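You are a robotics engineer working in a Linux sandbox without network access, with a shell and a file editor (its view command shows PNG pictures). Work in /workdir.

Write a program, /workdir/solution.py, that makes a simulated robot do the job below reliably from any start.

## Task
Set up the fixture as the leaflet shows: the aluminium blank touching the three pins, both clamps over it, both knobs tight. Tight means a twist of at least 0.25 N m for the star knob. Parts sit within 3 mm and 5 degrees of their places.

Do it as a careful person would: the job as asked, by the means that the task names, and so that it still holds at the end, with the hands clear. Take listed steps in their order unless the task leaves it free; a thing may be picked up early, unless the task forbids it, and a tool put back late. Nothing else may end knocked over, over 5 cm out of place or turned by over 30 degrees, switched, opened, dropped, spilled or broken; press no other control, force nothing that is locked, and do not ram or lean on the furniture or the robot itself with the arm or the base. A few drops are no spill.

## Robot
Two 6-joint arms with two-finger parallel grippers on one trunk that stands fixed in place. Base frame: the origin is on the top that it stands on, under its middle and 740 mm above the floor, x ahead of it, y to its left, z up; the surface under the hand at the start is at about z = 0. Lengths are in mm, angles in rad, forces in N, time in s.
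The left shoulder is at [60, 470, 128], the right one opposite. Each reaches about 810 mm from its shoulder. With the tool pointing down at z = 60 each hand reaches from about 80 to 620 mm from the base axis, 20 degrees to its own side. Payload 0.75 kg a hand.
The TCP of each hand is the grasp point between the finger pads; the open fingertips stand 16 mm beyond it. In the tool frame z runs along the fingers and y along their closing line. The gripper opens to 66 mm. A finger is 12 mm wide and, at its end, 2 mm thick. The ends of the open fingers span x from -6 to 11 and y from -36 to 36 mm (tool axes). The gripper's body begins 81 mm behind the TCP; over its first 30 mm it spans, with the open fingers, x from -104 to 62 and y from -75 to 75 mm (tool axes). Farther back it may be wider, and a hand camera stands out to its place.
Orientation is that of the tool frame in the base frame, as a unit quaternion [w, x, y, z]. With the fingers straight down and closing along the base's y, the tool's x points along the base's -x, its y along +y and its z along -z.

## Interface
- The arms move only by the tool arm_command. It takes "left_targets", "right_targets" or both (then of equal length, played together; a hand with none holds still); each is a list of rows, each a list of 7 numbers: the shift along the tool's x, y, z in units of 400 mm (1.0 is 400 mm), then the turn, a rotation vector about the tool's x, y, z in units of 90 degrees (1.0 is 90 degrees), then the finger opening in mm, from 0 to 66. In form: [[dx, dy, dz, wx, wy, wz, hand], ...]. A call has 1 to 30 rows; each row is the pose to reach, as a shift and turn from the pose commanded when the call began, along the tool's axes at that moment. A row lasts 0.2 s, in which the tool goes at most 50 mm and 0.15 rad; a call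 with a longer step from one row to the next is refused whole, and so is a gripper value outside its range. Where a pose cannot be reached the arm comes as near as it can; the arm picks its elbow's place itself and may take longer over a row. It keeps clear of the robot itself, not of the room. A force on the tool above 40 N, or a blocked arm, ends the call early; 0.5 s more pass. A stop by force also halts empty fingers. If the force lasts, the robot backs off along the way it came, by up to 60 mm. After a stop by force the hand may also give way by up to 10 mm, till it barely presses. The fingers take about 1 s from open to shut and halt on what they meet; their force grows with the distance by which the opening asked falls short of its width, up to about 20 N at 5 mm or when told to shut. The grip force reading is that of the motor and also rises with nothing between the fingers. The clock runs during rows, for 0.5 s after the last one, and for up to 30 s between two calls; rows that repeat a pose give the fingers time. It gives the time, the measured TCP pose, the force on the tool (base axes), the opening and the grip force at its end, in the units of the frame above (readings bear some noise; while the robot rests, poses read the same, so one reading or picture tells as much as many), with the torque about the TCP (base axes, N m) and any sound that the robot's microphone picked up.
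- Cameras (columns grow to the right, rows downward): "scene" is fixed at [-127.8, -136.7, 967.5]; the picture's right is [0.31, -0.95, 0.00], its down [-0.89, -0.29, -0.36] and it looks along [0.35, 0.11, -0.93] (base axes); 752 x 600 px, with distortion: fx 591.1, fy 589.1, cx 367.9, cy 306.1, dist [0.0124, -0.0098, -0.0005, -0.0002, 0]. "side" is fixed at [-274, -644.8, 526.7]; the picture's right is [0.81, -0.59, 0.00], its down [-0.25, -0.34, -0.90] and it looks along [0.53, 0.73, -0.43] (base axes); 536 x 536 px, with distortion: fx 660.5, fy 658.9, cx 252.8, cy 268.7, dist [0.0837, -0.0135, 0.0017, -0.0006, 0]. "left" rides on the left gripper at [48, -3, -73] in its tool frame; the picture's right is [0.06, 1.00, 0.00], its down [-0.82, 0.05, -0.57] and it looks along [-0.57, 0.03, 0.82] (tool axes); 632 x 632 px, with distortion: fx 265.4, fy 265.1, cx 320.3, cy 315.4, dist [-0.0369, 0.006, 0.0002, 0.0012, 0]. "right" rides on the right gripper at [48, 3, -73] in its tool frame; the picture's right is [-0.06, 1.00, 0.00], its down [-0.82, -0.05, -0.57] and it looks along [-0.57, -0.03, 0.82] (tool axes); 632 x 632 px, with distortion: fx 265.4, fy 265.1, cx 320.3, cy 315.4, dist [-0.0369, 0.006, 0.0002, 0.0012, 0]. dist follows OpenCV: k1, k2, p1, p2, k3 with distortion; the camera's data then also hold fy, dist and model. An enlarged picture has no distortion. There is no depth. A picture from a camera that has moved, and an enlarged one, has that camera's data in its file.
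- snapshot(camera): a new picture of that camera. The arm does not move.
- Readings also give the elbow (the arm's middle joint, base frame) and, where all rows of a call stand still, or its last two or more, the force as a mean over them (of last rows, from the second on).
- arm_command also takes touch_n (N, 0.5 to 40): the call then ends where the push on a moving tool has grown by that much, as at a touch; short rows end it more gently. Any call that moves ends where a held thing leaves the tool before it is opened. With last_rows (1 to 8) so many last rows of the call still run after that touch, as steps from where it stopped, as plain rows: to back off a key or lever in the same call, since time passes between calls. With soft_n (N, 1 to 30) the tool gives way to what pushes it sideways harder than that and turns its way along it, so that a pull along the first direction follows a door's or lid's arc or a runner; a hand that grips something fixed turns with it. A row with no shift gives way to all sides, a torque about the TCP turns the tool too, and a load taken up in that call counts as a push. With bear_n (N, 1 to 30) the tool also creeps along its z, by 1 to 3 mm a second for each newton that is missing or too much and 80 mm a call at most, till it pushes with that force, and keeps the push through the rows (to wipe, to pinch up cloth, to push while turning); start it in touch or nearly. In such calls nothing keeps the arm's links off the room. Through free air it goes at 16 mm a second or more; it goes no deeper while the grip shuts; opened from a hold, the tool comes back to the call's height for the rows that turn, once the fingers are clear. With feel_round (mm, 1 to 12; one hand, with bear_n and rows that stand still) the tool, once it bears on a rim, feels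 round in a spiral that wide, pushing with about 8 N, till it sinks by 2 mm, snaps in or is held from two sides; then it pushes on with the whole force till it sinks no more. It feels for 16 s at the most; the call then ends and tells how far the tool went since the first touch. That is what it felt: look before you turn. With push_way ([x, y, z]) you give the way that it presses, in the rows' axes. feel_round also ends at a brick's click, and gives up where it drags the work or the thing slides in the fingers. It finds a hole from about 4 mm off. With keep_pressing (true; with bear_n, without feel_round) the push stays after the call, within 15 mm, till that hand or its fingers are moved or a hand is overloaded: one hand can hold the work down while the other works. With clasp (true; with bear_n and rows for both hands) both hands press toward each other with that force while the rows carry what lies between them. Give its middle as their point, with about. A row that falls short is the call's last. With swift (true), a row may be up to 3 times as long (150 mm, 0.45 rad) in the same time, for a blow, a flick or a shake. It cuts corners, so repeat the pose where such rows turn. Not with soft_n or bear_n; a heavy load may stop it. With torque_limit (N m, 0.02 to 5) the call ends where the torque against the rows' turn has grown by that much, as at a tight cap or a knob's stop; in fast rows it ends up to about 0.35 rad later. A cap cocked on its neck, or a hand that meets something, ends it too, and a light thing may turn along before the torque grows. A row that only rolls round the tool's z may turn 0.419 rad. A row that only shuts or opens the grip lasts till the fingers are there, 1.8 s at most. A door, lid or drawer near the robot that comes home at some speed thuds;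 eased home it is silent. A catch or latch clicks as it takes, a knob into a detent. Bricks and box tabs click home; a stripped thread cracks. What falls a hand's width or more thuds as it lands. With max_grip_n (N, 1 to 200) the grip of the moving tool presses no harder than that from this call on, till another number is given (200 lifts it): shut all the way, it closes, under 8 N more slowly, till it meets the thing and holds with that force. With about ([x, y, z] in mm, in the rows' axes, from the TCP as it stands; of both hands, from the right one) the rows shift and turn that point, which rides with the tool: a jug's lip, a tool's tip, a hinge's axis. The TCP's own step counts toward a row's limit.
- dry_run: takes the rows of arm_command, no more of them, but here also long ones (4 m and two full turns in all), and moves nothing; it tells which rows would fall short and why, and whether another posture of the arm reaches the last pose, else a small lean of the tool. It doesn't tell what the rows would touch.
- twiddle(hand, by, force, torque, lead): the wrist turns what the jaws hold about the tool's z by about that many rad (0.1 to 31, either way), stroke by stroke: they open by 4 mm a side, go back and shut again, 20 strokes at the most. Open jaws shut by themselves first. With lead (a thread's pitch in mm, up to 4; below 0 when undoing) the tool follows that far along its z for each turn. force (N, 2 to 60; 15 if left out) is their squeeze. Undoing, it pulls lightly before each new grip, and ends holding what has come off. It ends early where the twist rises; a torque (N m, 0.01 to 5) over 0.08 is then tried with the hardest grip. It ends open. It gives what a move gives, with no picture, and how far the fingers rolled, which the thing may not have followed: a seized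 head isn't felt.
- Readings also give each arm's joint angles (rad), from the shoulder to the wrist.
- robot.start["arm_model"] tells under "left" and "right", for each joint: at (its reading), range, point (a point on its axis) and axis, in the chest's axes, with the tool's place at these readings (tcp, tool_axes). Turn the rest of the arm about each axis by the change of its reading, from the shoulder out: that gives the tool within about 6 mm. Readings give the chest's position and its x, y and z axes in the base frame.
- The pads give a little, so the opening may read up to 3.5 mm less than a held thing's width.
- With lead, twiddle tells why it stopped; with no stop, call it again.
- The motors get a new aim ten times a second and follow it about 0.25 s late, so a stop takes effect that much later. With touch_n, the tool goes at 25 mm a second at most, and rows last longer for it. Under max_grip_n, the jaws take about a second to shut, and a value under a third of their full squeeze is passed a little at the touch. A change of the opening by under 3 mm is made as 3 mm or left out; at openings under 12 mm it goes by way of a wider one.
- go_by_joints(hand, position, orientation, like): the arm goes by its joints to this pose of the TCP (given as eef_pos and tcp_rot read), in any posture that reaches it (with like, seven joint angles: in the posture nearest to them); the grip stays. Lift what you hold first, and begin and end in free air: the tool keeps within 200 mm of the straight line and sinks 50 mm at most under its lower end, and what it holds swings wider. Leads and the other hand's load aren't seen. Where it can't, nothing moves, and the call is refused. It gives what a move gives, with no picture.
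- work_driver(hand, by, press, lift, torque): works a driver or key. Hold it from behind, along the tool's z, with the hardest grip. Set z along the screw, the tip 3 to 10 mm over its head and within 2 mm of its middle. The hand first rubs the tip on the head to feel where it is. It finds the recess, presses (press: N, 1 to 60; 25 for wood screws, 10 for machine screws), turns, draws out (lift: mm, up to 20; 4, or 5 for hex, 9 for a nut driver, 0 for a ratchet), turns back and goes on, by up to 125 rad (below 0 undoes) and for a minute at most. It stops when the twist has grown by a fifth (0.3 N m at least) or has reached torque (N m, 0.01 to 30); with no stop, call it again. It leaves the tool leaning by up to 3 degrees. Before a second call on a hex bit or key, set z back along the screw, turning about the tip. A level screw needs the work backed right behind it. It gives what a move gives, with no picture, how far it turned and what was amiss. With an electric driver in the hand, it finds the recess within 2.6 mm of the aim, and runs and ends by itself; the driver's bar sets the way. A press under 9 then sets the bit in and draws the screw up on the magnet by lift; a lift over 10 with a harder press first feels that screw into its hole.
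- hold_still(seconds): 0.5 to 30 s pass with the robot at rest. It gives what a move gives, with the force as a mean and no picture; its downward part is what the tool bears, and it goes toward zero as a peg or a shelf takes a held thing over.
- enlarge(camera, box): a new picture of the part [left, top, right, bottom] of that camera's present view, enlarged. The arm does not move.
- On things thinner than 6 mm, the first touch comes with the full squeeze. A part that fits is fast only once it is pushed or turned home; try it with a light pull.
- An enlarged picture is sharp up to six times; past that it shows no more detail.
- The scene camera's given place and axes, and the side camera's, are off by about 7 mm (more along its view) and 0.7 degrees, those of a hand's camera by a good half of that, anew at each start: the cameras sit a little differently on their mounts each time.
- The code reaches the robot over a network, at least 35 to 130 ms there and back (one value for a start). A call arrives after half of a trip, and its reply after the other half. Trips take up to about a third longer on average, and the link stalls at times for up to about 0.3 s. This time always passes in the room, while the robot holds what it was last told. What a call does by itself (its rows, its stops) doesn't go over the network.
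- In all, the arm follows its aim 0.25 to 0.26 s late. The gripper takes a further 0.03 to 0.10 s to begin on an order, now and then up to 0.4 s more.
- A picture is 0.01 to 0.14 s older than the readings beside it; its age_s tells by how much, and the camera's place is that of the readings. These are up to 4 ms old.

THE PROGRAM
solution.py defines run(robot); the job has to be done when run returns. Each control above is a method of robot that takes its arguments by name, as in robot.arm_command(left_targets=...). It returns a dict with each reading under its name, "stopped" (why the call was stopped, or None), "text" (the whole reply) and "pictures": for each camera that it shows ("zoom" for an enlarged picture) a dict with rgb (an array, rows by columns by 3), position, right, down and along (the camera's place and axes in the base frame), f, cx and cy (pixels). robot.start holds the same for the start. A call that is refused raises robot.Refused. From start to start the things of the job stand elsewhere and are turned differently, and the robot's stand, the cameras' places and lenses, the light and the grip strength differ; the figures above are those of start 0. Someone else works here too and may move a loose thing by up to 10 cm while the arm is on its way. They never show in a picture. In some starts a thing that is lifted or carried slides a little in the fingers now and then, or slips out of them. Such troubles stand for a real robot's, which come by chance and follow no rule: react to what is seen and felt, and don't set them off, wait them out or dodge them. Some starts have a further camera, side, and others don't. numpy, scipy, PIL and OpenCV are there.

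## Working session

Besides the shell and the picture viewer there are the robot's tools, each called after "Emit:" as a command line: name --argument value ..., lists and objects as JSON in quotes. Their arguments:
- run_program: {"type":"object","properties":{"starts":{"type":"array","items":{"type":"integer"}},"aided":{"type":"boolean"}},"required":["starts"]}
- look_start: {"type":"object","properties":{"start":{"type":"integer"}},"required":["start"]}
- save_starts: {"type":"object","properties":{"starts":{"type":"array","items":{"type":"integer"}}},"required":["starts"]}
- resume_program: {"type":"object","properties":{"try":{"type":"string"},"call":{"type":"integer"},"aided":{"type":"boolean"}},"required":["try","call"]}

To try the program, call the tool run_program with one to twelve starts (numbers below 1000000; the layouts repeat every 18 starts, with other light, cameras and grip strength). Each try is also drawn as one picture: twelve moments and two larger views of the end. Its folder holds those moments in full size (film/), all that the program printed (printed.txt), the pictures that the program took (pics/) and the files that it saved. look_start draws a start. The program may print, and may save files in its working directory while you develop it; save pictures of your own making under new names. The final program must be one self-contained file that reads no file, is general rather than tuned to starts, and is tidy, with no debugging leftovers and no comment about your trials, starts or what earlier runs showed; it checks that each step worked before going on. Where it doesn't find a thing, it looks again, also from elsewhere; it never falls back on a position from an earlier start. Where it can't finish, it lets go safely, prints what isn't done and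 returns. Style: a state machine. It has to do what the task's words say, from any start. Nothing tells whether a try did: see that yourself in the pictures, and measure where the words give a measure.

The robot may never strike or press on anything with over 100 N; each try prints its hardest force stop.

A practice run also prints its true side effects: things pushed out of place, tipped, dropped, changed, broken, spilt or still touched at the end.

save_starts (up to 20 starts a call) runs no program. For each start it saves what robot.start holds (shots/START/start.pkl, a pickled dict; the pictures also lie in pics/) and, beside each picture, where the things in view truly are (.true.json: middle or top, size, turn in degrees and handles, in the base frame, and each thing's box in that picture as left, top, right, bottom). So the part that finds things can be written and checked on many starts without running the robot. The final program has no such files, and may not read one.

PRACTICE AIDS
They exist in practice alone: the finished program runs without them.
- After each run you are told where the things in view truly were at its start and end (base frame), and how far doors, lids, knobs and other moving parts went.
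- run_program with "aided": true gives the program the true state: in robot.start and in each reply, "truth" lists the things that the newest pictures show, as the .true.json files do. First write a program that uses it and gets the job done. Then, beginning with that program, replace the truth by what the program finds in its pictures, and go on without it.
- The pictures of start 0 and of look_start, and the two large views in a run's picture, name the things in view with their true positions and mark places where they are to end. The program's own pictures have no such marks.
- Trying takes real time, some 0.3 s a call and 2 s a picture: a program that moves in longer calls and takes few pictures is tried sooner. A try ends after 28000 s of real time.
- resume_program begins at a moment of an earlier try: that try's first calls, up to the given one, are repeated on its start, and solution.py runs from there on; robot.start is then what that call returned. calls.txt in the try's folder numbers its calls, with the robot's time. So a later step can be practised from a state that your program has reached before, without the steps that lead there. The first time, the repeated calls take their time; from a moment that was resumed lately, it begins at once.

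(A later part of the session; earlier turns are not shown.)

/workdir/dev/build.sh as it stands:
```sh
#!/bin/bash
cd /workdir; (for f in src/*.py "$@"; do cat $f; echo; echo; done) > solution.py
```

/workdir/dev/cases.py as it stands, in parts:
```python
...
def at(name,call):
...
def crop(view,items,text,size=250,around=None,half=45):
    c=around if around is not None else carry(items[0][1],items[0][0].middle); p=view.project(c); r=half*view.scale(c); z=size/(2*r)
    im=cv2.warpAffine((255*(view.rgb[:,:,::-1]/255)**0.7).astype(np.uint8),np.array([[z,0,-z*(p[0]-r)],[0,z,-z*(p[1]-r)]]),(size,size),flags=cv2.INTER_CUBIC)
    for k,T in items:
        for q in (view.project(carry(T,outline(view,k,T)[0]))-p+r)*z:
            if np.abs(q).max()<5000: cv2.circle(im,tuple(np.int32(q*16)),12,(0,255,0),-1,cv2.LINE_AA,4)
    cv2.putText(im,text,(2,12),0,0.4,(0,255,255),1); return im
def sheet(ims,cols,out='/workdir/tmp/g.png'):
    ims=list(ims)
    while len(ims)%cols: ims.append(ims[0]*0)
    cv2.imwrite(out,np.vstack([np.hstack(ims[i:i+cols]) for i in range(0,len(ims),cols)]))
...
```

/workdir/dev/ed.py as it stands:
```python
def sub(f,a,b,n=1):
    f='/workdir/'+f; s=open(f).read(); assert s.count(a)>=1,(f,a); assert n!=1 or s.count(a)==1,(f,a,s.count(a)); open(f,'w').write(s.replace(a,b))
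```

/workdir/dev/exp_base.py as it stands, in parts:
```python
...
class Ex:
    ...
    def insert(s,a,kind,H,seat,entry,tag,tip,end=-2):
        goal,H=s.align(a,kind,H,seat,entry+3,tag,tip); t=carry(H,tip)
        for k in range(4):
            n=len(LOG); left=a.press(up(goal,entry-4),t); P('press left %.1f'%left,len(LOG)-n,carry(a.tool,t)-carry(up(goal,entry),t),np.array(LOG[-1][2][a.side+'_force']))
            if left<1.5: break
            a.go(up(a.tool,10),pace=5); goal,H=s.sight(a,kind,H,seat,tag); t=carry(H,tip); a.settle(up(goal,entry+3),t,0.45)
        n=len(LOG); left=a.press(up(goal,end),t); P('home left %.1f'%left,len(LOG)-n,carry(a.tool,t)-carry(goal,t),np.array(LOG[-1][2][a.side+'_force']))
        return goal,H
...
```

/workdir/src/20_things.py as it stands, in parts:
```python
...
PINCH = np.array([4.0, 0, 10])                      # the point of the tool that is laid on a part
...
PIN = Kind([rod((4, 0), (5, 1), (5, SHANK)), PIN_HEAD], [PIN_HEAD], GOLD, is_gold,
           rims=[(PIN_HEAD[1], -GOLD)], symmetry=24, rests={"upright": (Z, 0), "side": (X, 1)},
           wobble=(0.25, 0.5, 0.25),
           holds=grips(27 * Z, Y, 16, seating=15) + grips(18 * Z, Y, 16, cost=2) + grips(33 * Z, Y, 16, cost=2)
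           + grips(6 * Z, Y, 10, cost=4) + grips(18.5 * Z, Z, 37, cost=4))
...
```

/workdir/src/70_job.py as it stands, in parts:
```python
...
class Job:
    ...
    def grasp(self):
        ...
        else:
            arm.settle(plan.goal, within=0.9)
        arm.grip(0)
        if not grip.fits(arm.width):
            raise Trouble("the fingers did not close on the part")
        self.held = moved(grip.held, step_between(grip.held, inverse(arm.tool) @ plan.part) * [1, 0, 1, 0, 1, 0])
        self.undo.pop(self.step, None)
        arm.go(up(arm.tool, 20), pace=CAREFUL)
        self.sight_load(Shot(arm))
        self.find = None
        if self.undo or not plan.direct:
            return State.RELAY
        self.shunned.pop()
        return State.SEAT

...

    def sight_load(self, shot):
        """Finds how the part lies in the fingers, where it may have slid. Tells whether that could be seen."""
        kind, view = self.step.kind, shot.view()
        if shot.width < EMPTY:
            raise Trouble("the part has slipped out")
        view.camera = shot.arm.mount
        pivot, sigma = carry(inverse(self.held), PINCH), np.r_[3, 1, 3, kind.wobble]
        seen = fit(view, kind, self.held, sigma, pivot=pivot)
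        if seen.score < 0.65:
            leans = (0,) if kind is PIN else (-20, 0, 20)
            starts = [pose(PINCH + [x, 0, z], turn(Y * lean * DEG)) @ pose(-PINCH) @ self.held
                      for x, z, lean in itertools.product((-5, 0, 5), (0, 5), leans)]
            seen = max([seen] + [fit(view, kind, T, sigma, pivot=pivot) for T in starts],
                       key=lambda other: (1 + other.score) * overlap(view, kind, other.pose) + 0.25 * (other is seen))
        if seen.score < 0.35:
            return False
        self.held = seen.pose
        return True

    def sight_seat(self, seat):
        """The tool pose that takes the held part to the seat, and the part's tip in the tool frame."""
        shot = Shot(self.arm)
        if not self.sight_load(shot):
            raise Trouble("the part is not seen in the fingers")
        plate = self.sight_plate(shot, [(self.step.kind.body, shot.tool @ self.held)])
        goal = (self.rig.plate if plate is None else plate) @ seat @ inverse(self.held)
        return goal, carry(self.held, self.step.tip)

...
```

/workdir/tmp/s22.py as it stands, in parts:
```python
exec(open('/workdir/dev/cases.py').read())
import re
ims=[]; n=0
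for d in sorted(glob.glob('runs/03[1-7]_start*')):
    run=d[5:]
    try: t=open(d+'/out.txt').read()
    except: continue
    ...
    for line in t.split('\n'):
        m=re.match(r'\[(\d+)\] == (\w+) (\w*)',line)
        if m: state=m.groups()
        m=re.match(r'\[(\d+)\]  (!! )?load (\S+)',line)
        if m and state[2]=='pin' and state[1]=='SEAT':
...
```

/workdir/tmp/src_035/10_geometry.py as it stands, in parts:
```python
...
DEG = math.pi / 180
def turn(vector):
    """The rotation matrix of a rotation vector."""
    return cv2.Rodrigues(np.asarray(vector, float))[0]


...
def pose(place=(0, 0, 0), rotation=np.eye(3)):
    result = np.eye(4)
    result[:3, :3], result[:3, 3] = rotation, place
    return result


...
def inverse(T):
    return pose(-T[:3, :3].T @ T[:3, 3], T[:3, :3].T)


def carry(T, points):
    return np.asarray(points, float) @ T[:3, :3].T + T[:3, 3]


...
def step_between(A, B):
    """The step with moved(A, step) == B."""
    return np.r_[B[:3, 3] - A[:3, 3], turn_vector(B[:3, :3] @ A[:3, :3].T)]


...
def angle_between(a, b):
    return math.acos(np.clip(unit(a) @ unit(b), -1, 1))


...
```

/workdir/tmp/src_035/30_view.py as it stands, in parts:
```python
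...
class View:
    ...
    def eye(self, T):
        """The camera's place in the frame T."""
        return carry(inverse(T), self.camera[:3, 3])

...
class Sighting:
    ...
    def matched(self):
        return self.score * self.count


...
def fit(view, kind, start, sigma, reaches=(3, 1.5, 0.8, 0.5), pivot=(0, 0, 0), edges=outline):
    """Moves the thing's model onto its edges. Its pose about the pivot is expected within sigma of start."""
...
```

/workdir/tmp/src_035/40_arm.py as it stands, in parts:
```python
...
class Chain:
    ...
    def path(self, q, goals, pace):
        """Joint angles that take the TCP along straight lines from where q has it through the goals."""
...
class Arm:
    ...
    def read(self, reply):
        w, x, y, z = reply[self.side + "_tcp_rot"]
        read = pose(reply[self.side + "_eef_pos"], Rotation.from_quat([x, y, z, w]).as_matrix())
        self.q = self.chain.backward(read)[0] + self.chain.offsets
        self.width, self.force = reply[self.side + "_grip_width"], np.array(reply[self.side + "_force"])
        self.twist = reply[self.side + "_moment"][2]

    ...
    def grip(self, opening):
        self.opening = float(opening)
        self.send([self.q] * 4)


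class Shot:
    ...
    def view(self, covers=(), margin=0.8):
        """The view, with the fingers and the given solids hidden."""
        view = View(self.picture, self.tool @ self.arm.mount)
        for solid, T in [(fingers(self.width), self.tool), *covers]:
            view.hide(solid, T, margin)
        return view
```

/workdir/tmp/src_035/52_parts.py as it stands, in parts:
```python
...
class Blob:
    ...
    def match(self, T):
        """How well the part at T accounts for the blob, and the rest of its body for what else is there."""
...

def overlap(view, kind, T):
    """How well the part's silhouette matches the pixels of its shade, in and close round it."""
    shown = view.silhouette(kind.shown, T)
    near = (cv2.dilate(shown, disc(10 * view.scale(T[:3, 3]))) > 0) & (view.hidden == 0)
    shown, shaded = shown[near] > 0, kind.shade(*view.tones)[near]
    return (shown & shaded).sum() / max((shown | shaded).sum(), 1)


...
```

```bash
cd /workdir && cp -r src tmp/src_037 && cat > tmp/e.py <<'EOF'
import sys; sys.path.insert(0,'/workdir/dev')
from ed import sub
f='src/70_job.py'
sub(f,'''        seen = fit(view, kind, self.held, sigma, pivot=pivot)
        if seen.score < 0.65:
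            leans = (0,) if kind is PIN else (-20, 0, 20)
            starts = [pose(PINCH + [x, 0, z], turn(Y * lean * DEG)) @ pose(-PINCH) @ self.held
                      for x, z, lean in itertools.product((-5, 0, 5), (0, 5), leans)]
            seen = max([seen] + [fit(view, kind, T, sigma, pivot=pivot) for T in starts],
                       key=lambda other: (1 + other.score) * overlap(view, kind, other.pose) + 0.25 * (other is seen))
        if seen.score < 0.35:
''','''        seen = fit(view, kind, self.held, sigma, pivot=pivot)
        for enough, slides in ((0.65, (0, 5)), (0.45, (11, 17))):
            if seen.score >= enough:
                break
            starts = [pose(PINCH + [x, 0, z], turn(Y * lean * DEG)) @ pose(-PINCH) @ self.held
                      for x, z, lean in itertools.product((-5, 0, 5), slides, (0,) if kind is PIN else (-20, 0, 20))]
            seen = max([seen] + [fit(view, kind, T, sigma, pivot=pivot) for T in starts],
                       key=lambda other: (1 + other.score) * overlap(view, kind, other.pose) + 0.25 * (other is seen))
        if kind is PIN:
            tipped = fit(view, kind, seen.pose, sigma * [1, 1, 1, 1, 10, 1], pivot=pivot)
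            seen = tipped if tipped.score > seen.score + 0.1 else seen
        if seen.score < 0.35:
''')
EOF
python3 tmp/e.py
cat > tmp/s23.py <<'EOF'
exec(open('/workdir/dev/cases.py').read())
import re
old={}; src=open('tmp/src_037/70_job.py').read()
import textwrap
body=src[src.index('    def sight_load'):src.index('    def sight_seat(')]
exec(textwrap.dedent(body).replace('sight_load','old_load'))
ims=[]; n=0
for d in sorted(glob.glob('runs/03[1-7]_start*')):
    run=d[5:]
    try: t=open(d+'/out.txt').read()
    except: continue
    state=None
    for line in t.split('\n'):
        m=re.match(r'\[(\d+)\] == (\w+) (\w*)',line)
        if m: state=m.groups(); first=True
        m=re.match(r'\[(\d+)\]  (!! )?load (\S+)',line)
        if m and first:
            first=False
            sc=0 if m.group(2) else float(m.group(3))
            if sc>(0.9 if state[2]=='pin' else 0.66): continue
            i=int(m.group(1)); J,s,_=at(run,i)
            if state[1]=='GRASP':
                J,_,_=at(run,i+3)
                if J.held is None: continue
                J.held=J.plan.grip.held
            if J.held is None: continue
            n+=1; held=J.held; kind=J.step.kind
            ra=old_load(J,s); a=J.held; J.held=held; rb=J.sight_load(s); b=J.held
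            if np.abs(a-b).max()>0.01:
                dd=step_between(a,b); print(run[:3],run[9:],i,state[1:],ra,rb,np.round(dd[:3],1),np.round(dd[3:]/DEG,1))
                v=s.view(); v.camera=s.arm.mount; ims.append(crop(v,[(kind,b)],'%s %d'%(run[9:],i),size=180,half=30))
print(n); sheet(ims,8)
EOF
python3 tmp/s23.py
```

```text
031 302 69 ('GRASP', 'pin') True True [ 2.2  0.1 -0.2] [-0.   3.1 -0. ]
031 302 74 ('SEAT', 'pin') True True [ 1.8  0.  -0.1] [-0.   2.7 -0. ]
032 313 143 ('RELAY', 'pin') True True [ 0.3 -0.   1.1] [0.  1.3 0. ]
033 335 109 ('SEAT', 'pin') True True [-0.   0.  -0.8] [ 0.  -1.1  0. ]
033 338 63 ('GRASP', 'pin') True True [-4.4 -0.3 -0.8] [-0.  -7.3 -0. ]
033 338 67 ('SEAT', 'pin') True True [-4.3 -0.8 -0.7] [ 0.  -7.2 -0. ]
033 338 157 ('GRASP', 'pin') True True [0.6 0.  0.2] [-0.   1.4 -0. ]
033 338 161 ('SEAT', 'pin') True True [ 0.4 -0.   0.9] [-0.   1.6 -0. ]
033 338 349 ('GRASP', 'pin') True True [-1.4 -0.3  2.5] [ 0.  -3.1 -0. ]
034 345 125 ('SEAT', 'pin') True True [0.8 0.1 0.6] [ 0.   3.6 -0. ]
035 356 63 ('GRASP', 'pin') True True [-5.1  0.1 -0.1] [ 0.  -7.6 -0. ]
035 356 68 ('SEAT', 'pin') True True [-5.   0.4  0.7] [-0.  -6.9  0. ]
036 360 117 ('GRASP', 'pin') True True [-0.6  0.1  2.2] [ 0.   0.5 -0. ]
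037 373 112 ('GRASP', 'pin') False True [ 5.5 -0.1 14.6] [ 0.   0.1 -0. ]
037 373 116 ('SEAT', 'pin') False True [ 6.2 -0.2 15.3] [ 0.   0.1 -0. ]
037 373 121 ('RELAY', 'pin') False True [ 6.  -0.2 15.8] [ 0.   0.2 -0. ]
037 373 416 ('GRASP', 'clamp') False True [-10.3   0.3   8.3] [-0.2 -1.1  0. ]
037 374 66 ('GRASP', 'pin') True True [ 5.3 -0.  -1.4] [-0.   6.8 -0. ]
037 374 71 ('SEAT', 'pin') True True [ 5.3 -0.1 -1.5] [0.  6.8 0. ]
037 374 176 ('RELAY', 'pin') True True [ 5.4 -0.  -1.6] [-0.   6.7 -0. ]
037 374 286 ('GRASP', 'pin') True True [ 4.5  0.1 -0.8] [-0.   6.2 -0. ]
037 374 289 ('SEAT', 'pin') True True [ 4.2  0.  -1.1] [-0.   5.4  0. ]
037 374 371 ('RELAY', 'pin') True True [ 4.7  0.1 -1.1] [-0.   6.1 -0. ]
79
```

View /workdir/tmp/g.png

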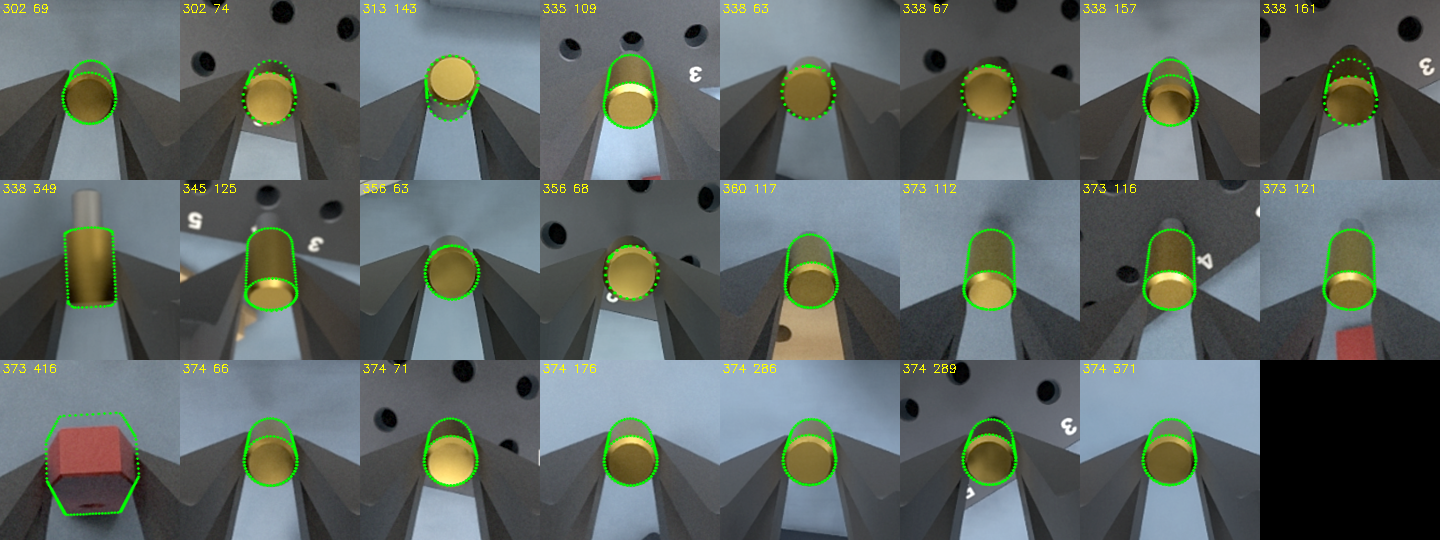

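```bash
cd /workdir && cat > tmp/e.py <<'EOF'
import sys; sys.path.insert(0,'/workdir/dev')
from ed import sub
f='src/70_job.py'
s=open('/workdir/'+f).read()
a=s.index("        pivot, sigma = carry(inverse(self.held), PINCH)"); b=s.index("        if seen.score < 0.35:")
s=s[:a]+'''        pivot, sigma = carry(inverse(self.held), PINCH), np.r_[3, 1, 3, kind.wobble]
        seen = fit(view, kind, self.held, sigma, pivot=pivot)
        if seen.score < 0.65:
            slides, leans = ((0, 5, 11, 17), (0,)) if kind is PIN else ((0, 5), (-20, 0, 20))
            starts = [slipped(self.held, *slip) for slip in itertools.product((-5, 0, 5), slides, leans)]
            seen = max([seen] + [fit(view, kind, T, sigma, pivot=pivot) for T in starts],
                       key=lambda other: (1 + other.score) * overlap(view, kind, other.pose) + 0.25 * (other is seen))
        if kind is PIN and seen.score < 0.85:
            sigma[4] = 3 * DEG
            tipped = [fit(view, kind, slipped(seen.pose, 0, 0, lean), sigma, pivot=pivot) for lean in (-7, 0, 7)]
            seen = max([seen] + tipped, key=lambda other: other.score * other.matched() * (1 + 0.3 * (other is seen)))
'''+s[b:]
open('/workdir/'+f,'w').write(s)
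sub('src/52_parts.py','''def overlap(view, kind, T):
''','''def slipped(held, x, z, lean):
    """A held part's pose in the tool frame, once it has slid by x and z and turned by `lean` degrees."""
    return pose(PINCH + [x, 0, z], turn(Y * lean * DEG)) @ pose(-PINCH) @ held


def overlap(view, kind, T):
''')
EOF
python3 tmp/e.py; awk 'length>120' src/*.py; python3 tmp/s23.py
```

```text
031 302 69 ('GRASP', 'pin') True True [ 2.1  0.1 -0.3] [-0.  3. -0.]
031 302 74 ('SEAT', 'pin') True True [-5.1 -0.   0.3] [ 0.  -7.4  0. ]
031 302 182 ('SEAT', 'pin') True True [-5.7 -0.1 -0.4] [-0.  -8.7 -0. ]
032 313 139 ('GRASP', 'pin') True True [-0.4  0.   0.9] [-0.  -0.1 -0. ]
032 313 143 ('RELAY', 'pin') True True [0.3 0.  1.1] [0.  1.2 0. ]
032 320 168 ('GRASP', 'pin') True True [-0.2  0.1  1.5] [-0.  1.  0.]
033 338 63 ('GRASP', 'pin') True True [-5.1 -0.5 -1.6] [ 0.  -8.9  0. ]
033 338 67 ('SEAT', 'pin') True True [-4.6 -0.8 -1. ] [-0.  -7.9  0. ]
033 338 157 ('GRASP', 'pin') True True [-0.4  0.2  7.8] [0.  9.7 0. ]
033 338 161 ('SEAT', 'pin') True True [ 8.  -0.1 -2.2] [ 0. 10.  0.]
033 338 265 ('RELAY', 'pin') True True [ 9.9 -0.1 -4. ] [ 0. 11.  0.]
034 345 125 ('SEAT', 'pin') True True [0.8 0.1 0.9] [ 0.  4. -0.]
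035 356 63 ('GRASP', 'pin') True True [-5.1  0.1 -0.1] [ 0.  -7.7 -0. ]
035 356 68 ('SEAT', 'pin') True True [-5.1  0.1  0.5] [ 0.  -7.2  0. ]
035 356 130 ('SEAT', 'pin') True True [-5.8 -0.  -0.1] [ 0.  -8.7  0. ]
036 360 117 ('GRASP', 'pin') True True [-0.7  0.1  2.9] [0. 1. 0.]
036 362 165 ('GRASP', 'pin') True True [-0.4  0.   0.7] [ 0.  -0.2  0. ]
037 373 112 ('GRASP', 'pin') False True [ 5.5 -0.1 14.6] [ 0.   0.1 -0. ]
037 373 116 ('SEAT', 'pin') False True [ 6.2 -0.2 15.3] [ 0.   0.1 -0. ]
037 373 121 ('RELAY', 'pin') False True [ 6.  -0.2 15.8] [ 0.   0.2 -0. ]
037 374 66 ('GRASP', 'pin') True True [ 5.3 -0.  -1.5] [-0.   6.7 -0. ]
037 374 71 ('SEAT', 'pin') True True [ 5.4 -0.1 -1.5] [0.  6.9 0. ]
037 374 176 ('RELAY', 'pin') True True [ 5.3 -0.  -1.7] [-0.   6.5 -0. ]
037 374 286 ('GRASP', 'pin') True True [ 4.5  0.1 -0.9] [-0.  6. -0.]
037 374 289 ('SEAT', 'pin') True True [-6.3 -0.1 -0.2] [ 0.  -9.3  0. ]
037 374 371 ('RELAY', 'pin') True True [ 4.6  0.1 -1.2] [-0.  6. -0.]
79
```

View /workdir/tmp/g.png

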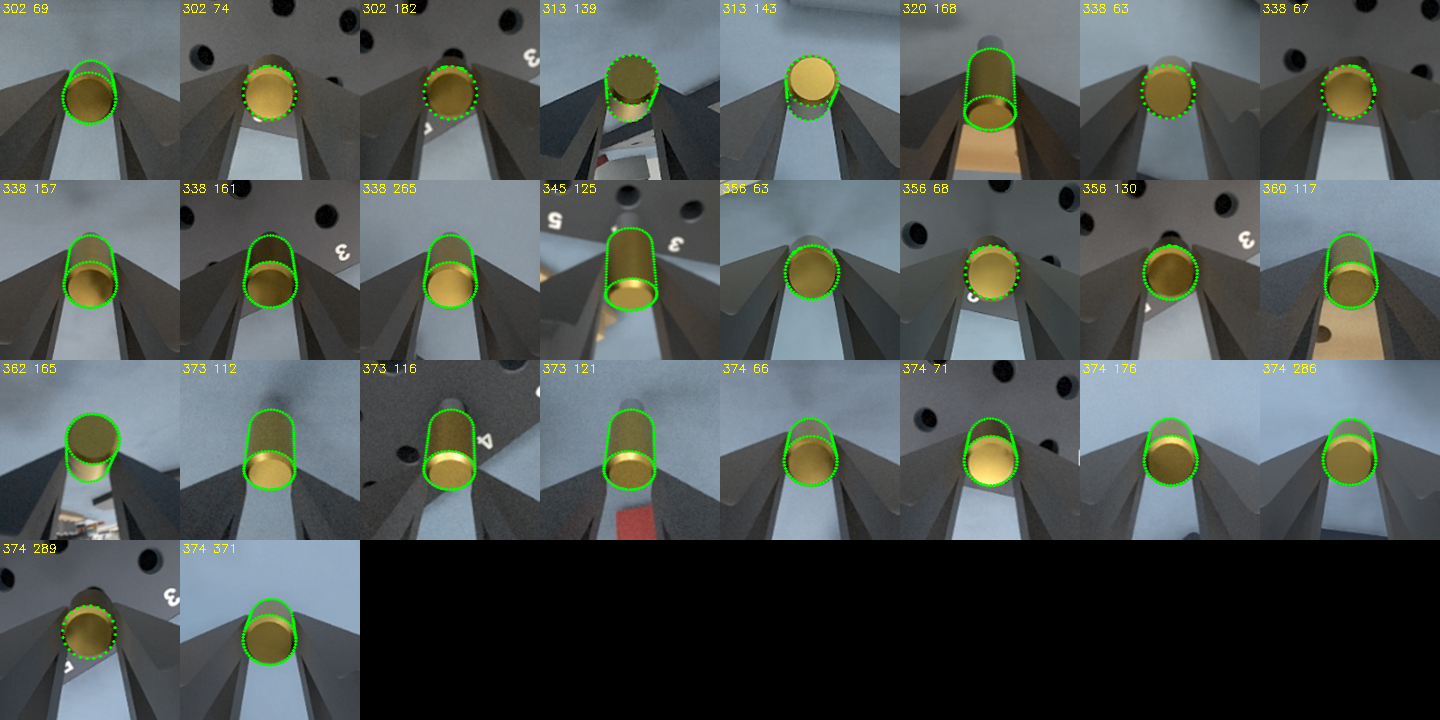

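```bash
cd /workdir && cat > tmp/e.py <<'EOF'
import sys; sys.path.insert(0,'/workdir/dev')
from ed import sub
f='src/70_job.py'
sub(f,'''            sigma[4] = 3 * DEG
            tipped = [fit(view, kind, slipped(seen.pose, 0, 0, lean), sigma, pivot=pivot) for lean in (-7, 0, 7)]
            seen = max([seen] + tipped, key=lambda other: other.score * other.matched() * (1 + 0.3 * (other is seen)))
''','''            sigma[4] = 3 * DEG
            tipped = [fit(view, kind, slipped(seen.pose, 0, 0, lean), sigma, pivot=pivot) for lean in (-7, 0, 7)]
            tipped = [other for other in tipped if angle_between(view.eye(other.pose), Z) > 9 * DEG]    # not end on
            seen = max([seen] + tipped, key=lambda other: other.score + 0.1 * (other is seen))
''')
EOF
python3 tmp/e.py; awk 'length>120' src/*.py; sed -i 's/np.round(dd\[3:\]\/DEG,1))/np.round(dd[3:]\/DEG,1),"view %.0f"%(angle_between(carry(inverse(b),s.arm.mount[:3,3]),Z)\/DEG))/' tmp/s23.py; python3 tmp/s23.py
```

```text
031 302 69 ('GRASP', 'pin') True True [ 2.1  0.1 -0.3] [-0.  3. -0.] view 11
031 302 74 ('SEAT', 'pin') True True [ 1.5 -0.  -0. ] [0.  2.3 0. ] view 11
032 313 139 ('GRASP', 'pin') True True [-0.4  0.   0.9] [-0.  -0.1 -0. ] view 15
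032 313 143 ('RELAY', 'pin') True True [0.3 0.  1.1] [0.  1.2 0. ] view 14
033 338 63 ('GRASP', 'pin') True True [ 1.6 -0.2 -0.3] [0. 2. 0.] view 11
033 338 157 ('GRASP', 'pin') True True [-0.4  0.2  7.8] [0.  9.7 0. ] view 21
033 338 161 ('SEAT', 'pin') True True [ 8.  -0.1 -2.2] [ 0. 10.  0.] view 21
033 338 265 ('RELAY', 'pin') True True [ 9.9 -0.1 -4. ] [ 0. 11.  0.] view 21
034 345 125 ('SEAT', 'pin') True True [0.8 0.1 0.9] [ 0.  4. -0.] view 38
035 356 63 ('GRASP', 'pin') True True [ 1.7 -0.  -0.2] [-0.   2.4 -0. ] view 10
035 356 68 ('SEAT', 'pin') True True [1.5 0.1 0.4] [0.  2.7 0. ] view 10
036 360 117 ('GRASP', 'pin') True True [-0.7  0.1  2.9] [0. 1. 0.] view 22
036 362 165 ('GRASP', 'pin') True True [-0.4  0.   0.7] [ 0.  -0.2  0. ] view 16
037 373 112 ('GRASP', 'pin') False True [ 5.5 -0.1 14.6] [ 0.   0.1 -0. ] view 31
037 373 116 ('SEAT', 'pin') False True [ 6.2 -0.2 15.3] [ 0.   0.1 -0. ] view 31
037 373 121 ('RELAY', 'pin') False True [ 6.  -0.2 15.8] [ 0.   0.2 -0. ] view 31
037 374 66 ('GRASP', 'pin') True True [ 5.3 -0.  -1.5] [-0.   6.7 -0. ] view 15
037 374 71 ('SEAT', 'pin') True True [ 5.4 -0.1 -1.5] [0.  6.9 0. ] view 15
037 374 176 ('RELAY', 'pin') True True [ 5.3 -0.  -1.7] [-0.   6.5 -0. ] view 15
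037 374 286 ('GRASP', 'pin') True True [ 4.5  0.1 -0.9] [-0.  6. -0.] view 14
037 374 289 ('SEAT', 'pin') True True [ 4.4  0.1 -1.1] [-0.   5.8 -0. ] view 14
037 374 371 ('RELAY', 'pin') True True [ 4.6  0.1 -1.2] [-0.  6. -0.] view 14
79
```

```bash
cd /workdir && dev/build.sh dev/trace.py && cp -r src tmp/src_038
```

```text
(no output)
```

Emit:
run_program --starts '[374,338,375,376,377,378,379,380,381,392]'

```text
start 374: the program ran to its end; ended at 1063 s after 654 calls; force stops 0; side effects: none; picture: runs/038_start374/film.png
truly, at the start (base frame, mm): fixture plate middle [207.0, -54.0, 32.0], turned 79.0 degrees; locating pin middle [185.0, 179.0, 19.0], turned -155.0 degrees; locating pin middle [76.0, -49.0, 19.0], turned -167.0 degrees; locating pin middle [466.0, 49.0, 19.0], turned -106.0 degrees; aluminium blank middle [104.0, 235.0, 10.0], turned 92.0 degrees; strap clamp middle [330.0, -350.0, 7.0], turned 170.0 degrees; strap clamp middle [416.0, -437.0, 7.0], turned -171.0 degrees; star knob middle [394.0, 16.0, 11.0], turned -18.0 degrees; star knob middle [466.0, -281.0, 11.0], turned 93.0 degrees; brass thumb nut middle [338.0, 445.0, 8.0], turned -90.0 degrees; brass thumb nut middle [338.0, 510.0, 8.0], turned -90.0 degrees; steel roller middle [268.0, 461.0, 20.0], turned -90.0 degrees; steel roller middle [268.0, 497.0, 20.0], turned -90.0 degrees; brass thumb nut middle [328.0, 380.0, 8.0], turned -90.0 degrees; steel roller middle [268.0, 533.0, 20.0], turned -90.0 degrees; clamp rest middle [363.0, -263.0, 14.0], turned -99.0 degrees
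truly, at the end (base frame, mm): fixture plate middle [207.0, -54.0, 32.0], turned 79.0 degrees; locating pin middle [178.0, -125.0, 22.0], turned 136.0 degrees; locating pin middle [154.0, -90.0, 22.0], turned 18.0 degrees; locating pin middle [165.0, -31.0, 22.0], turned -76.0 degrees; aluminium blank middle [193.0, -65.0, 26.0], turned 79.0 degrees; strap clamp middle [204.0, 12.0, 32.0], turned 169.0 degrees; strap clamp middle [238.0, -75.0, 32.0], turned 79.0 degrees; star knob middle [248.0, -77.0, 59.0], turned -142.0 degrees; star knob middle [206.0, 22.0, 59.0], turned 152.0 degrees; steel roller middle [268.0, 461.0, 20.0], turned -90.0 degrees; steel roller middle [268.0, 497.0, 20.0], turned -90.0 degrees; steel roller middle [228.0, 461.0, 20.0], turned -90.0 degrees; steel roller middle [228.0, 497.0, 20.0], turned -90.0 degrees; steel roller middle [268.0, 533.0, 20.0], turned -90.0 degrees; steel roller middle [228.0, 533.0, 20.0], turned -90.0 degrees; steel roller middle [268.0, 569.0, 20.0], turned -90.0 degrees

start 338: the program ran to its end; ended at 1039 s after 645 calls; force stops 0; side effects: none; picture: runs/038_start338/film.png
truly, at the start (base frame, mm): fixture plate middle [207.0, -54.0, 32.0], turned 79.0 degrees; locating pin middle [185.0, 179.0, 19.0], turned -155.0 degrees; locating pin middle [76.0, -49.0, 19.0], turned -167.0 degrees; locating pin middle [466.0, 49.0, 19.0], turned -106.0 degrees; aluminium blank middle [104.0, 235.0, 10.0], turned 92.0 degrees; strap clamp middle [330.0, -350.0, 7.0], turned 170.0 degrees; strap clamp middle [416.0, -437.0, 7.0], turned -171.0 degrees; star knob middle [394.0, 16.0, 11.0], turned -18.0 degrees; star knob middle [466.0, -281.0, 11.0], turned 93.0 degrees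; pin rack middle [248.0, 160.0, 9.0], turned -90.0 degrees; clamp rest middle [363.0, -263.0, 14.0], turned -99.0 degrees; fixture leaflet middle [590.0, -4.0, 133.0], turned -91.0 degrees; flanged bush middle [248.0, 380.0, 11.0], turned -90.0 degrees; brass thumb nut middle [328.0, 380.0, 8.0], turned -90.0 degrees
truly, at the end (base frame, mm): fixture plate middle [207.0, -54.0, 32.0], turned 79.0 degrees; locating pin middle [178.0, -125.0, 22.0], turned 135.0 degrees; locating pin middle [154.0, -90.0, 22.0], turned 13.0 degrees; locating pin middle [165.0, -31.0, 22.0], turned -93.0 degrees; aluminium blank middle [193.0, -65.0, 26.0], turned 79.0 degrees; strap clamp middle [204.0, 11.0, 32.0], turned 169.0 degrees; strap clamp middle [238.0, -74.0, 32.0], turned 79.0 degrees; star knob middle [248.0, -77.0, 59.0], turned -143.0 degrees; star knob middle [206.0, 22.0, 59.0], turned 127.0 degrees; steel roller middle [268.0, 461.0, 20.0], turned -90.0 degrees; steel roller middle [268.0, 497.0, 20.0], turned -90.0 degrees; steel roller middle [228.0, 461.0, 20.0], turned -90.0 degrees; steel roller middle [228.0, 497.0, 20.0], turned -90.0 degrees; steel roller middle [268.0, 533.0, 20.0], turned -90.0 degrees; brass thumb nut middle [338.0, 445.0, 8.0], turned -90.0 degrees; roller board middle [248.0, 515.0, 8.0], turned -90.0 degrees

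start 375: the program ran to its end; ended at 894 s after 570 calls; force stops 0; side effects: none; picture: runs/038_start375/film.png
truly, at the start (base frame, mm): fixture plate middle [288.0, 50.0, 32.0], turned -90.0 degrees; locating pin middle [433.0, 195.0, 19.0], turned -91.0 degrees; locating pin middle [144.0, 231.0, 19.0], turned -130.0 degrees; locating pin middle [206.0, 378.0, 19.0], turned 34.0 degrees; aluminium blank middle [348.0, 296.0, 10.0], turned 107.0 degrees; strap clamp middle [432.0, 68.0, 7.0], turned 141.0 degrees; strap clamp middle [315.0, -246.0, 7.0], turned -34.0 degrees; star knob middle [443.0, -31.0, 11.0], turned -58.0 degrees; star knob middle [167.0, -149.0, 11.0], turned -165.0 degrees; clamp rest middle [275.0, -145.0, 14.0], turned -90.0 degrees; pin rack middle [248.0, 260.0, 9.0], turned -90.0 degrees; fixture leaflet middle [609.0, 10.0, 133.0], turned -92.0 degrees; flanged bush middle [248.0, 480.0, 11.0], turned -90.0 degrees; brass thumb nut middle [328.0, 480.0, 8.0], turned -90.0 degrees; brass thumb nut middle [338.0, 545.0, 8.0], turned -90.0 degrees; steel roller middle [268.0, 561.0, 20.0], turned -90.0 degrees
truly, at the end (base frame, mm): fixture plate middle [288.0, 50.0, 32.0], turned -90.0 degrees; locating pin middle [333.0, 95.0, 22.0], turned 10.0 degrees; locating pin middle [303.0, 125.0, 22.0], turned -34.0 degrees; locating pin middle [333.0, 35.0, 22.0], turned -112.0 degrees; aluminium blank middle [299.0, 64.0, 26.0], turned -90.0 degrees; strap clamp middle [255.0, 65.0, 32.0], turned -90.0 degrees; strap clamp middle [304.0, -14.0, 32.0], turned 0.0 degrees; star knob middle [243.0, 65.0, 59.0], turned 50.0 degrees; star knob middle [303.0, -25.0, 59.0], turned 136.0 degrees; flanged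 bush middle [248.0, 480.0, 11.0], turned -90.0 degrees; brass thumb nut middle [328.0, 480.0, 8.0], turned -90.0 degrees; steel roller middle [268.0, 561.0, 20.0], turned -90.0 degrees; steel roller middle [228.0, 561.0, 20.0], turned -90.0 degrees; brass thumb nut middle [338.0, 545.0, 8.0], turned -90.0 degrees; steel roller middle [268.0, 597.0, 20.0], turned -90.0 degrees; steel roller middle [228.0, 597.0, 20.0], turned -90.0 degrees

start 376: the program ran to its end; ended at 956 s after 610 calls; force stops 0; side effects: none; picture: runs/038_start376/film.png
truly, at the start (base frame, mm): fixture plate middle [288.0, 100.0, 32.0], turned -90.0 degrees; locating pin middle [494.0, 396.0, 19.0], turned -98.0 degrees; locating pin middle [217.0, 426.0, 19.0], turned 108.0 degrees; locating pin middle [120.0, 137.0, 19.0], turned 12.0 degrees; aluminium blank middle [380.0, 337.0, 10.0], turned -177.0 degrees; strap clamp middle [426.0, 157.0, 7.0], turned -166.0 degrees; strap clamp middle [322.0, -100.0, 15.0], turned -48.0 degrees; star knob middle [402.0, 5.0, 11.0], turned -174.0 degrees; star knob middle [130.0, -7.0, 11.0], turned -159.0 degrees; brass thumb nut middle [328.0, 530.0, 8.0], turned -90.0 degrees; flanged bush middle [248.0, 530.0, 11.0], turned -90.0 degrees; brass thumb nut middle [338.0, 595.0, 8.0], turned -90.0 degrees; pin rack middle [248.0, 310.0, 9.0], turned -90.0 degrees; steel roller middle [268.0, 611.0, 20.0], turned -90.0 degrees; steel roller middle [228.0, 611.0, 20.0], turned -90.0 degrees; steel roller middle [268.0, 647.0, 20.0], turned -90.0 degrees
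truly, at the end (base frame, mm): fixture plate middle [288.0, 100.0, 32.0], turned -90.0 degrees; locating pin middle [333.0, 145.0, 22.0], turned -56.0 degrees; locating pin middle [333.0, 85.0, 22.0], turned -56.0 degrees; locating pin middle [303.0, 175.0, 22.0], turned 108.0 degrees; aluminium blank middle [300.0, 113.0, 26.0], turned -90.0 degrees; strap clamp middle [255.0, 114.0, 32.0], turned -90.0 degrees; strap clamp middle [303.0, 35.0, 32.0], turned 0.0 degrees; star knob middle [303.0, 25.0, 59.0], turned -125.0 degrees; star knob middle [243.0, 115.0, 59.0], turned 22.0 degrees; flanged bush middle [248.0, 530.0, 11.0], turned -90.0 degrees; brass thumb nut middle [328.0, 530.0, 8.0], turned -90.0 degrees; steel roller middle [268.0, 611.0, 20.0], turned -90.0 degrees; steel roller middle [228.0, 611.0, 20.0], turned -90.0 degrees; brass thumb nut middle [338.0, 595.0, 8.0], turned -90.0 degrees; steel roller middle [268.0, 647.0, 20.0], turned -90.0 degrees; steel roller middle [228.0, 647.0, 20.0], turned -90.0 degrees

start 377: the program ran to its end; ended at 950 s after 590 calls; force stops 0; side effects: none; picture: runs/038_start377/film.png
truly, at the start (base frame, mm): fixture plate middle [288.0, -50.0, 32.0], turned -90.0 degrees; locating pin middle [162.0, 184.0, 19.0], turned -141.0 degrees; locating pin middle [116.0, -58.0, 19.0], turned 75.0 degrees; locating pin middle [451.0, -89.0, 19.0], turned -87.0 degrees; aluminium blank middle [367.0, 172.0, 10.0], turned 118.0 degrees; strap clamp middle [146.0, -129.0, 7.0], turned 107.0 degrees; strap clamp middle [400.0, -295.0, 7.0], turned 82.0 degrees; star knob middle [361.0, -200.0, 11.0], turned -55.0 degrees; star knob middle [58.0, -281.0, 11.0], turned -156.0 degrees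; brass thumb nut middle [338.0, 445.0, 8.0], turned -90.0 degrees; brass thumb nut middle [338.0, 510.0, 8.0], turned -90.0 degrees; steel roller middle [268.0, 461.0, 20.0], turned -90.0 degrees; steel roller middle [268.0, 497.0, 20.0], turned -90.0 degrees; brass thumb nut middle [328.0, 380.0, 8.0], turned -90.0 degrees; steel roller middle [268.0, 533.0, 20.0], turned -90.0 degrees; steel roller middle [268.0, 569.0, 20.0], turned -90.0 degrees
truly, at the end (base frame, mm): fixture plate middle [288.0, -50.0, 32.0], turned -90.0 degrees; locating pin middle [303.0, 25.0, 22.0], turned -34.0 degrees; locating pin middle [333.0, -5.0, 22.0], turned 53.0 degrees; locating pin middle [333.0, -65.0, 22.0], turned 118.0 degrees; aluminium blank middle [299.0, -37.0, 26.0], turned -90.0 degrees; strap clamp middle [302.0, -113.0, 32.0], turned -1.0 degrees; strap clamp middle [254.0, -35.0, 32.0], turned -90.0 degrees; star knob middle [243.0, -35.0, 59.0], turned 15.0 degrees; star knob middle [302.0, -125.0, 59.0], turned -21.0 degrees; steel roller middle [268.0, 461.0, 20.0], turned -90.0 degrees; steel roller middle [268.0, 497.0, 20.0], turned -90.0 degrees; steel roller middle [228.0, 461.0, 20.0], turned -90.0 degrees; steel roller middle [228.0, 497.0, 20.0], turned -90.0 degrees; steel roller middle [268.0, 533.0, 20.0], turned -90.0 degrees; steel roller middle [228.0, 533.0, 20.0], turned -90.0 degrees; brass thumb nut middle [338.0, 445.0, 8.0], turned -90.0 degrees

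start 378: the program ran to its end; ended at 898 s after 588 calls; force stops 0; side effects: none; picture: runs/038_start378/film.png
truly, at the start (base frame, mm): fixture plate middle [238.0, 61.0, 32.0], turned -34.0 degrees; locating pin middle [200.0, 271.0, 19.0], turned 104.0 degrees; locating pin middle [485.0, 238.0, 19.0], turned 165.0 degrees; locating pin middle [440.0, 218.0, 19.0], turned 159.0 degrees; aluminium blank middle [423.0, 89.0, 10.0], turned -107.0 degrees; strap clamp middle [402.0, -211.0, 7.0], turned 86.0 degrees; strap clamp middle [128.0, -132.0, 7.0], turned -67.0 degrees; star knob middle [453.0, -90.0, 11.0], turned -30.0 degrees; star knob middle [320.0, -271.0, 11.0], turned 33.0 degrees; clamp rest middle [275.0, -145.0, 14.0], turned -90.0 degrees; pin rack middle [248.0, 260.0, 9.0], turned -90.0 degrees; fixture leaflet middle [608.0, 19.0, 133.0], turned -90.0 degrees
truly, at the end (base frame, mm): fixture plate middle [238.0, 61.0, 32.0], turned -34.0 degrees; locating pin middle [184.0, 115.0, 22.0], turned 90.0 degrees; locating pin middle [226.0, 124.0, 22.0], turned -90.0 degrees; locating pin middle [276.0, 90.0, 22.0], turned -113.0 degrees; aluminium blank middle [233.0, 78.0, 26.0], turned 146.0 degrees; strap clamp middle [207.0, 41.0, 32.0], turned -33.0 degrees; strap clamp middle [299.0, 38.0, 32.0], turned 56.0 degrees; star knob middle [309.0, 32.0, 59.0], turned -44.0 degrees; star knob middle [201.0, 32.0, 59.0], turned 104.0 degrees; flanged bush middle [248.0, 480.0, 11.0], turned -90.0 degrees; steel roller middle [268.0, 561.0, 20.0], turned -90.0 degrees; brass thumb nut middle [328.0, 480.0, 8.0], turned -90.0 degrees; steel roller middle [228.0, 561.0, 20.0], turned -90.0 degrees; brass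 thumb nut middle [338.0, 545.0, 8.0], turned -90.0 degrees; steel roller middle [268.0, 597.0, 20.0], turned -90.0 degrees; steel roller middle [228.0, 597.0, 20.0], turned -90.0 degrees

start 379: the program ran to its end; ended at 962 s after 620 calls; force stops 0; side effects: none; picture: runs/038_start379/film.png
truly, at the start (base frame, mm): fixture plate middle [238.0, 50.0, 32.0], turned -90.0 degrees; locating pin middle [121.0, 142.0, 19.0], turned -77.0 degrees; locating pin middle [383.0, 184.0, 19.0], turned 31.0 degrees; locating pin middle [254.0, 272.0, 19.0], turned 102.0 degrees; aluminium blank middle [357.0, 336.0, 10.0], turned 129.0 degrees; strap clamp middle [361.0, -160.0, 7.0], turned 88.0 degrees; strap clamp middle [84.0, 44.0, 7.0], turned 134.0 degrees; star knob middle [414.0, -56.0, 11.0], turned -101.0 degrees; star knob middle [328.0, -104.0, 11.0], turned 167.0 degrees; clamp rest middle [225.0, -145.0, 14.0], turned -90.0 degrees; brass thumb nut middle [278.0, 480.0, 8.0], turned -90.0 degrees; pin rack middle [198.0, 260.0, 9.0], turned -90.0 degrees; fixture leaflet middle [561.0, 124.0, 133.0], turned -86.0 degrees; brass thumb nut middle [288.0, 545.0, 8.0], turned -90.0 degrees; flanged bush middle [198.0, 480.0, 11.0], turned -90.0 degrees; brass thumb nut middle [288.0, 610.0, 8.0], turned -90.0 degrees
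truly, at the end (base frame, mm): fixture plate middle [238.0, 50.0, 32.0], turned -90.0 degrees; locating pin middle [253.0, 125.0, 22.0], turned -34.0 degrees; locating pin middle [283.0, 35.0, 22.0], turned 67.0 degrees; locating pin middle [283.0, 95.0, 22.0], turned 146.0 degrees; aluminium blank middle [249.0, 64.0, 26.0], turned -90.0 degrees; strap clamp middle [204.0, 66.0, 32.0], turned -90.0 degrees; strap clamp middle [253.0, -13.0, 32.0], turned 0.0 degrees; star knob middle [253.0, -25.0, 59.0], turned 19.0 degrees; star knob middle [193.0, 65.0, 59.0], turned 140.0 degrees; brass thumb nut middle [278.0, 480.0, 8.0], turned -90.0 degrees; flanged bush middle [198.0, 480.0, 11.0], turned -90.0 degrees; brass thumb nut middle [288.0, 545.0, 8.0], turned -90.0 degrees; steel roller middle [178.0, 561.0, 20.0], turned -90.0 degrees; steel roller middle [218.0, 633.0, 20.0], turned -90.0 degrees; roller board middle [198.0, 615.0, 8.0], turned -90.0 degrees; steel roller middle [218.0, 669.0, 20.0], turned -90.0 degrees

start 380: the program ran to its end; ended at 1053 s after 671 calls; force stops 0; side effects: none; picture: runs/038_start380/film.png
truly, at the start (base frame, mm): fixture plate middle [370.0, -39.0, 32.0], turned 104.0 degrees; locating pin middle [172.0, 156.0, 19.0], turned 101.0 degrees; locating pin middle [132.0, 25.0, 19.0], turned -175.0 degrees; locating pin middle [118.0, 244.0, 19.0], turned 41.0 degrees; aluminium blank middle [341.0, 185.0, 10.0], turned 76.0 degrees; strap clamp middle [122.0, -92.0, 7.0], turned -177.0 degrees; strap clamp middle [87.0, -173.0, 7.0], turned 68.0 degrees; star knob middle [221.0, -49.0, 11.0], turned -100.0 degrees; star knob middle [405.0, -383.0, 11.0], turned 38.0 degrees; pin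 rack middle [248.0, 160.0, 9.0], turned -90.0 degrees; fixture leaflet middle [601.0, 31.0, 133.0], turned -96.0 degrees; clamp rest middle [275.0, -245.0, 14.0], turned -90.0 degrees; brass thumb nut middle [328.0, 380.0, 8.0], turned -90.0 degrees; flanged bush middle [248.0, 380.0, 11.0], turned -90.0 degrees
truly, at the end (base frame, mm): fixture plate middle [370.0, -39.0, 32.0], turned 104.0 degrees; locating pin middle [374.0, -116.0, 22.0], turned 94.0 degrees; locating pin middle [337.0, -94.0, 22.0], turned 106.0 degrees; locating pin middle [322.0, -35.0, 22.0], turned -31.0 degrees; aluminium blank middle [362.0, -55.0, 26.0], turned 104.0 degrees; strap clamp middle [406.0, -45.0, 32.0], turned 104.0 degrees; strap clamp middle [339.0, 19.0, 32.0], turned -166.0 degrees; star knob middle [337.0, 30.0, 59.0], turned -60.0 degrees; star knob middle [417.0, -42.0, 59.0], turned 97.0 degrees; steel roller middle [268.0, 461.0, 20.0], turned -90.0 degrees; steel roller middle [268.0, 497.0, 20.0], turned -90.0 degrees; steel roller middle [228.0, 461.0, 20.0], turned -90.0 degrees; steel roller middle [228.0, 497.0, 20.0], turned -90.0 degrees; steel roller middle [268.0, 533.0, 20.0], turned -90.0 degrees; steel roller middle [228.0, 533.0, 20.0], turned -90.0 degrees; brass thumb nut middle [338.0, 445.0, 8.0], turned -90.0 degrees

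start 381: the program ran to its end; ended at 993 s after 642 calls; force stops 0; side effects: none; picture: runs/038_start381/film.png
truly, at the start (base frame, mm): fixture plate middle [243.0, -62.0, 32.0], turned -174.0 degrees; locating pin middle [297.0, 112.0, 19.0], turned -20.0 degrees; locating pin middle [192.0, 145.0, 19.0], turned -39.0 degrees; locating pin middle [309.0, 54.0, 19.0], turned -157.0 degrees; aluminium blank middle [397.0, 159.0, 10.0], turned 77.0 degrees; strap clamp middle [361.0, -275.0, 7.0], turned 68.0 degrees; strap clamp middle [154.0, -223.0, 12.0], turned 77.0 degrees; star knob middle [432.0, -95.0, 11.0], turned 104.0 degrees; star knob middle [441.0, -210.0, 11.0], turned -84.0 degrees; pin rack middle [248.0, 160.0, 9.0], turned -90.0 degrees; clamp rest middle [201.0, -233.0, 14.0], turned -116.0 degrees; fixture leaflet middle [591.0, -137.0, 133.0], turned -86.0 degrees; flanged bush middle [248.0, 380.0, 11.0], turned -90.0 degrees
truly, at the end (base frame, mm): fixture plate middle [243.0, -62.0, 32.0], turned -174.0 degrees; locating pin middle [292.0, -102.0, 22.0], turned 84.0 degrees; locating pin middle [319.0, -69.0, 22.0], turned -73.0 degrees; locating pin middle [233.0, -109.0, 22.0], turned 62.0 degrees; aluminium blank middle [258.0, -72.0, 26.0], turned -174.0 degrees; strap clamp middle [255.0, -27.0, 32.0], turned -174.0 degrees; strap clamp middle [181.0, -83.0, 32.0], turned -85.0 degrees; star knob middle [170.0, -85.0, 59.0], turned 113.0 degrees; star knob middle [253.0, -16.0, 59.0], turned 52.0 degrees; steel roller middle [268.0, 461.0, 20.0], turned -90.0 degrees; steel roller middle [268.0, 497.0, 20.0], turned -90.0 degrees; steel roller middle [228.0, 461.0, 20.0], turned -90.0 degrees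; steel roller middle [228.0, 497.0, 20.0], turned -90.0 degrees; steel roller middle [268.0, 533.0, 20.0], turned -90.0 degrees; steel roller middle [228.0, 533.0, 20.0], turned -90.0 degrees; roller board middle [248.0, 515.0, 8.0], turned -90.0 degrees

start 392: the program ran to its end; ended at 971 s after 604 calls; force stops 0; side effects: none; picture: runs/038_start392/film.png
truly, at the start (base frame, mm): fixture plate middle [207.0, -54.0, 32.0], turned 79.0 degrees; locating pin middle [185.0, 179.0, 19.0], turned -155.0 degrees; locating pin middle [76.0, -49.0, 19.0], turned -167.0 degrees; locating pin middle [466.0, 49.0, 19.0], turned -106.0 degrees; aluminium blank middle [104.0, 235.0, 10.0], turned 92.0 degrees; strap clamp middle [330.0, -350.0, 7.0], turned 170.0 degrees; strap clamp middle [416.0, -437.0, 7.0], turned -171.0 degrees; star knob middle [394.0, 16.0, 11.0], turned -18.0 degrees; star knob middle [466.0, -281.0, 11.0], turned 93.0 degrees; pin rack middle [248.0, 160.0, 9.0], turned -90.0 degrees; fixture leaflet middle [590.0, -4.0, 133.0], turned -91.0 degrees; clamp rest middle [363.0, -263.0, 14.0], turned -99.0 degrees; flanged bush middle [248.0, 380.0, 11.0], turned -90.0 degrees; brass thumb nut middle [328.0, 380.0, 8.0], turned -90.0 degrees
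truly, at the end (base frame, mm): fixture plate middle [207.0, -54.0, 32.0], turned 79.0 degrees; locating pin middle [178.0, -125.0, 22.0], turned 136.0 degrees; locating pin middle [154.0, -90.0, 22.0], turned 14.0 degrees; locating pin middle [165.0, -31.0, 22.0], turned -65.0 degrees; aluminium blank middle [193.0, -65.0, 26.0], turned 79.0 degrees; strap clamp middle [204.0, 11.0, 32.0], turned 169.0 degrees; strap clamp middle [237.0, -75.0, 32.0], turned 80.0 degrees; star knob middle [248.0, -77.0, 59.0], turned -139.0 degrees; star knob middle [206.0, 22.0, 59.0], turned -172.0 degrees; steel roller middle [268.0, 461.0, 20.0], turned -90.0 degrees; steel roller middle [268.0, 497.0, 20.0], turned -90.0 degrees; steel roller middle [228.0, 461.0, 20.0], turned -90.0 degrees; steel roller middle [228.0, 497.0, 20.0], turned -90.0 degrees; steel roller middle [268.0, 533.0, 20.0], turned -90.0 degrees; steel roller middle [228.0, 533.0, 20.0], turned -90.0 degrees; steel roller middle [268.0, 569.0, 20.0], turned -90.0 degrees
```

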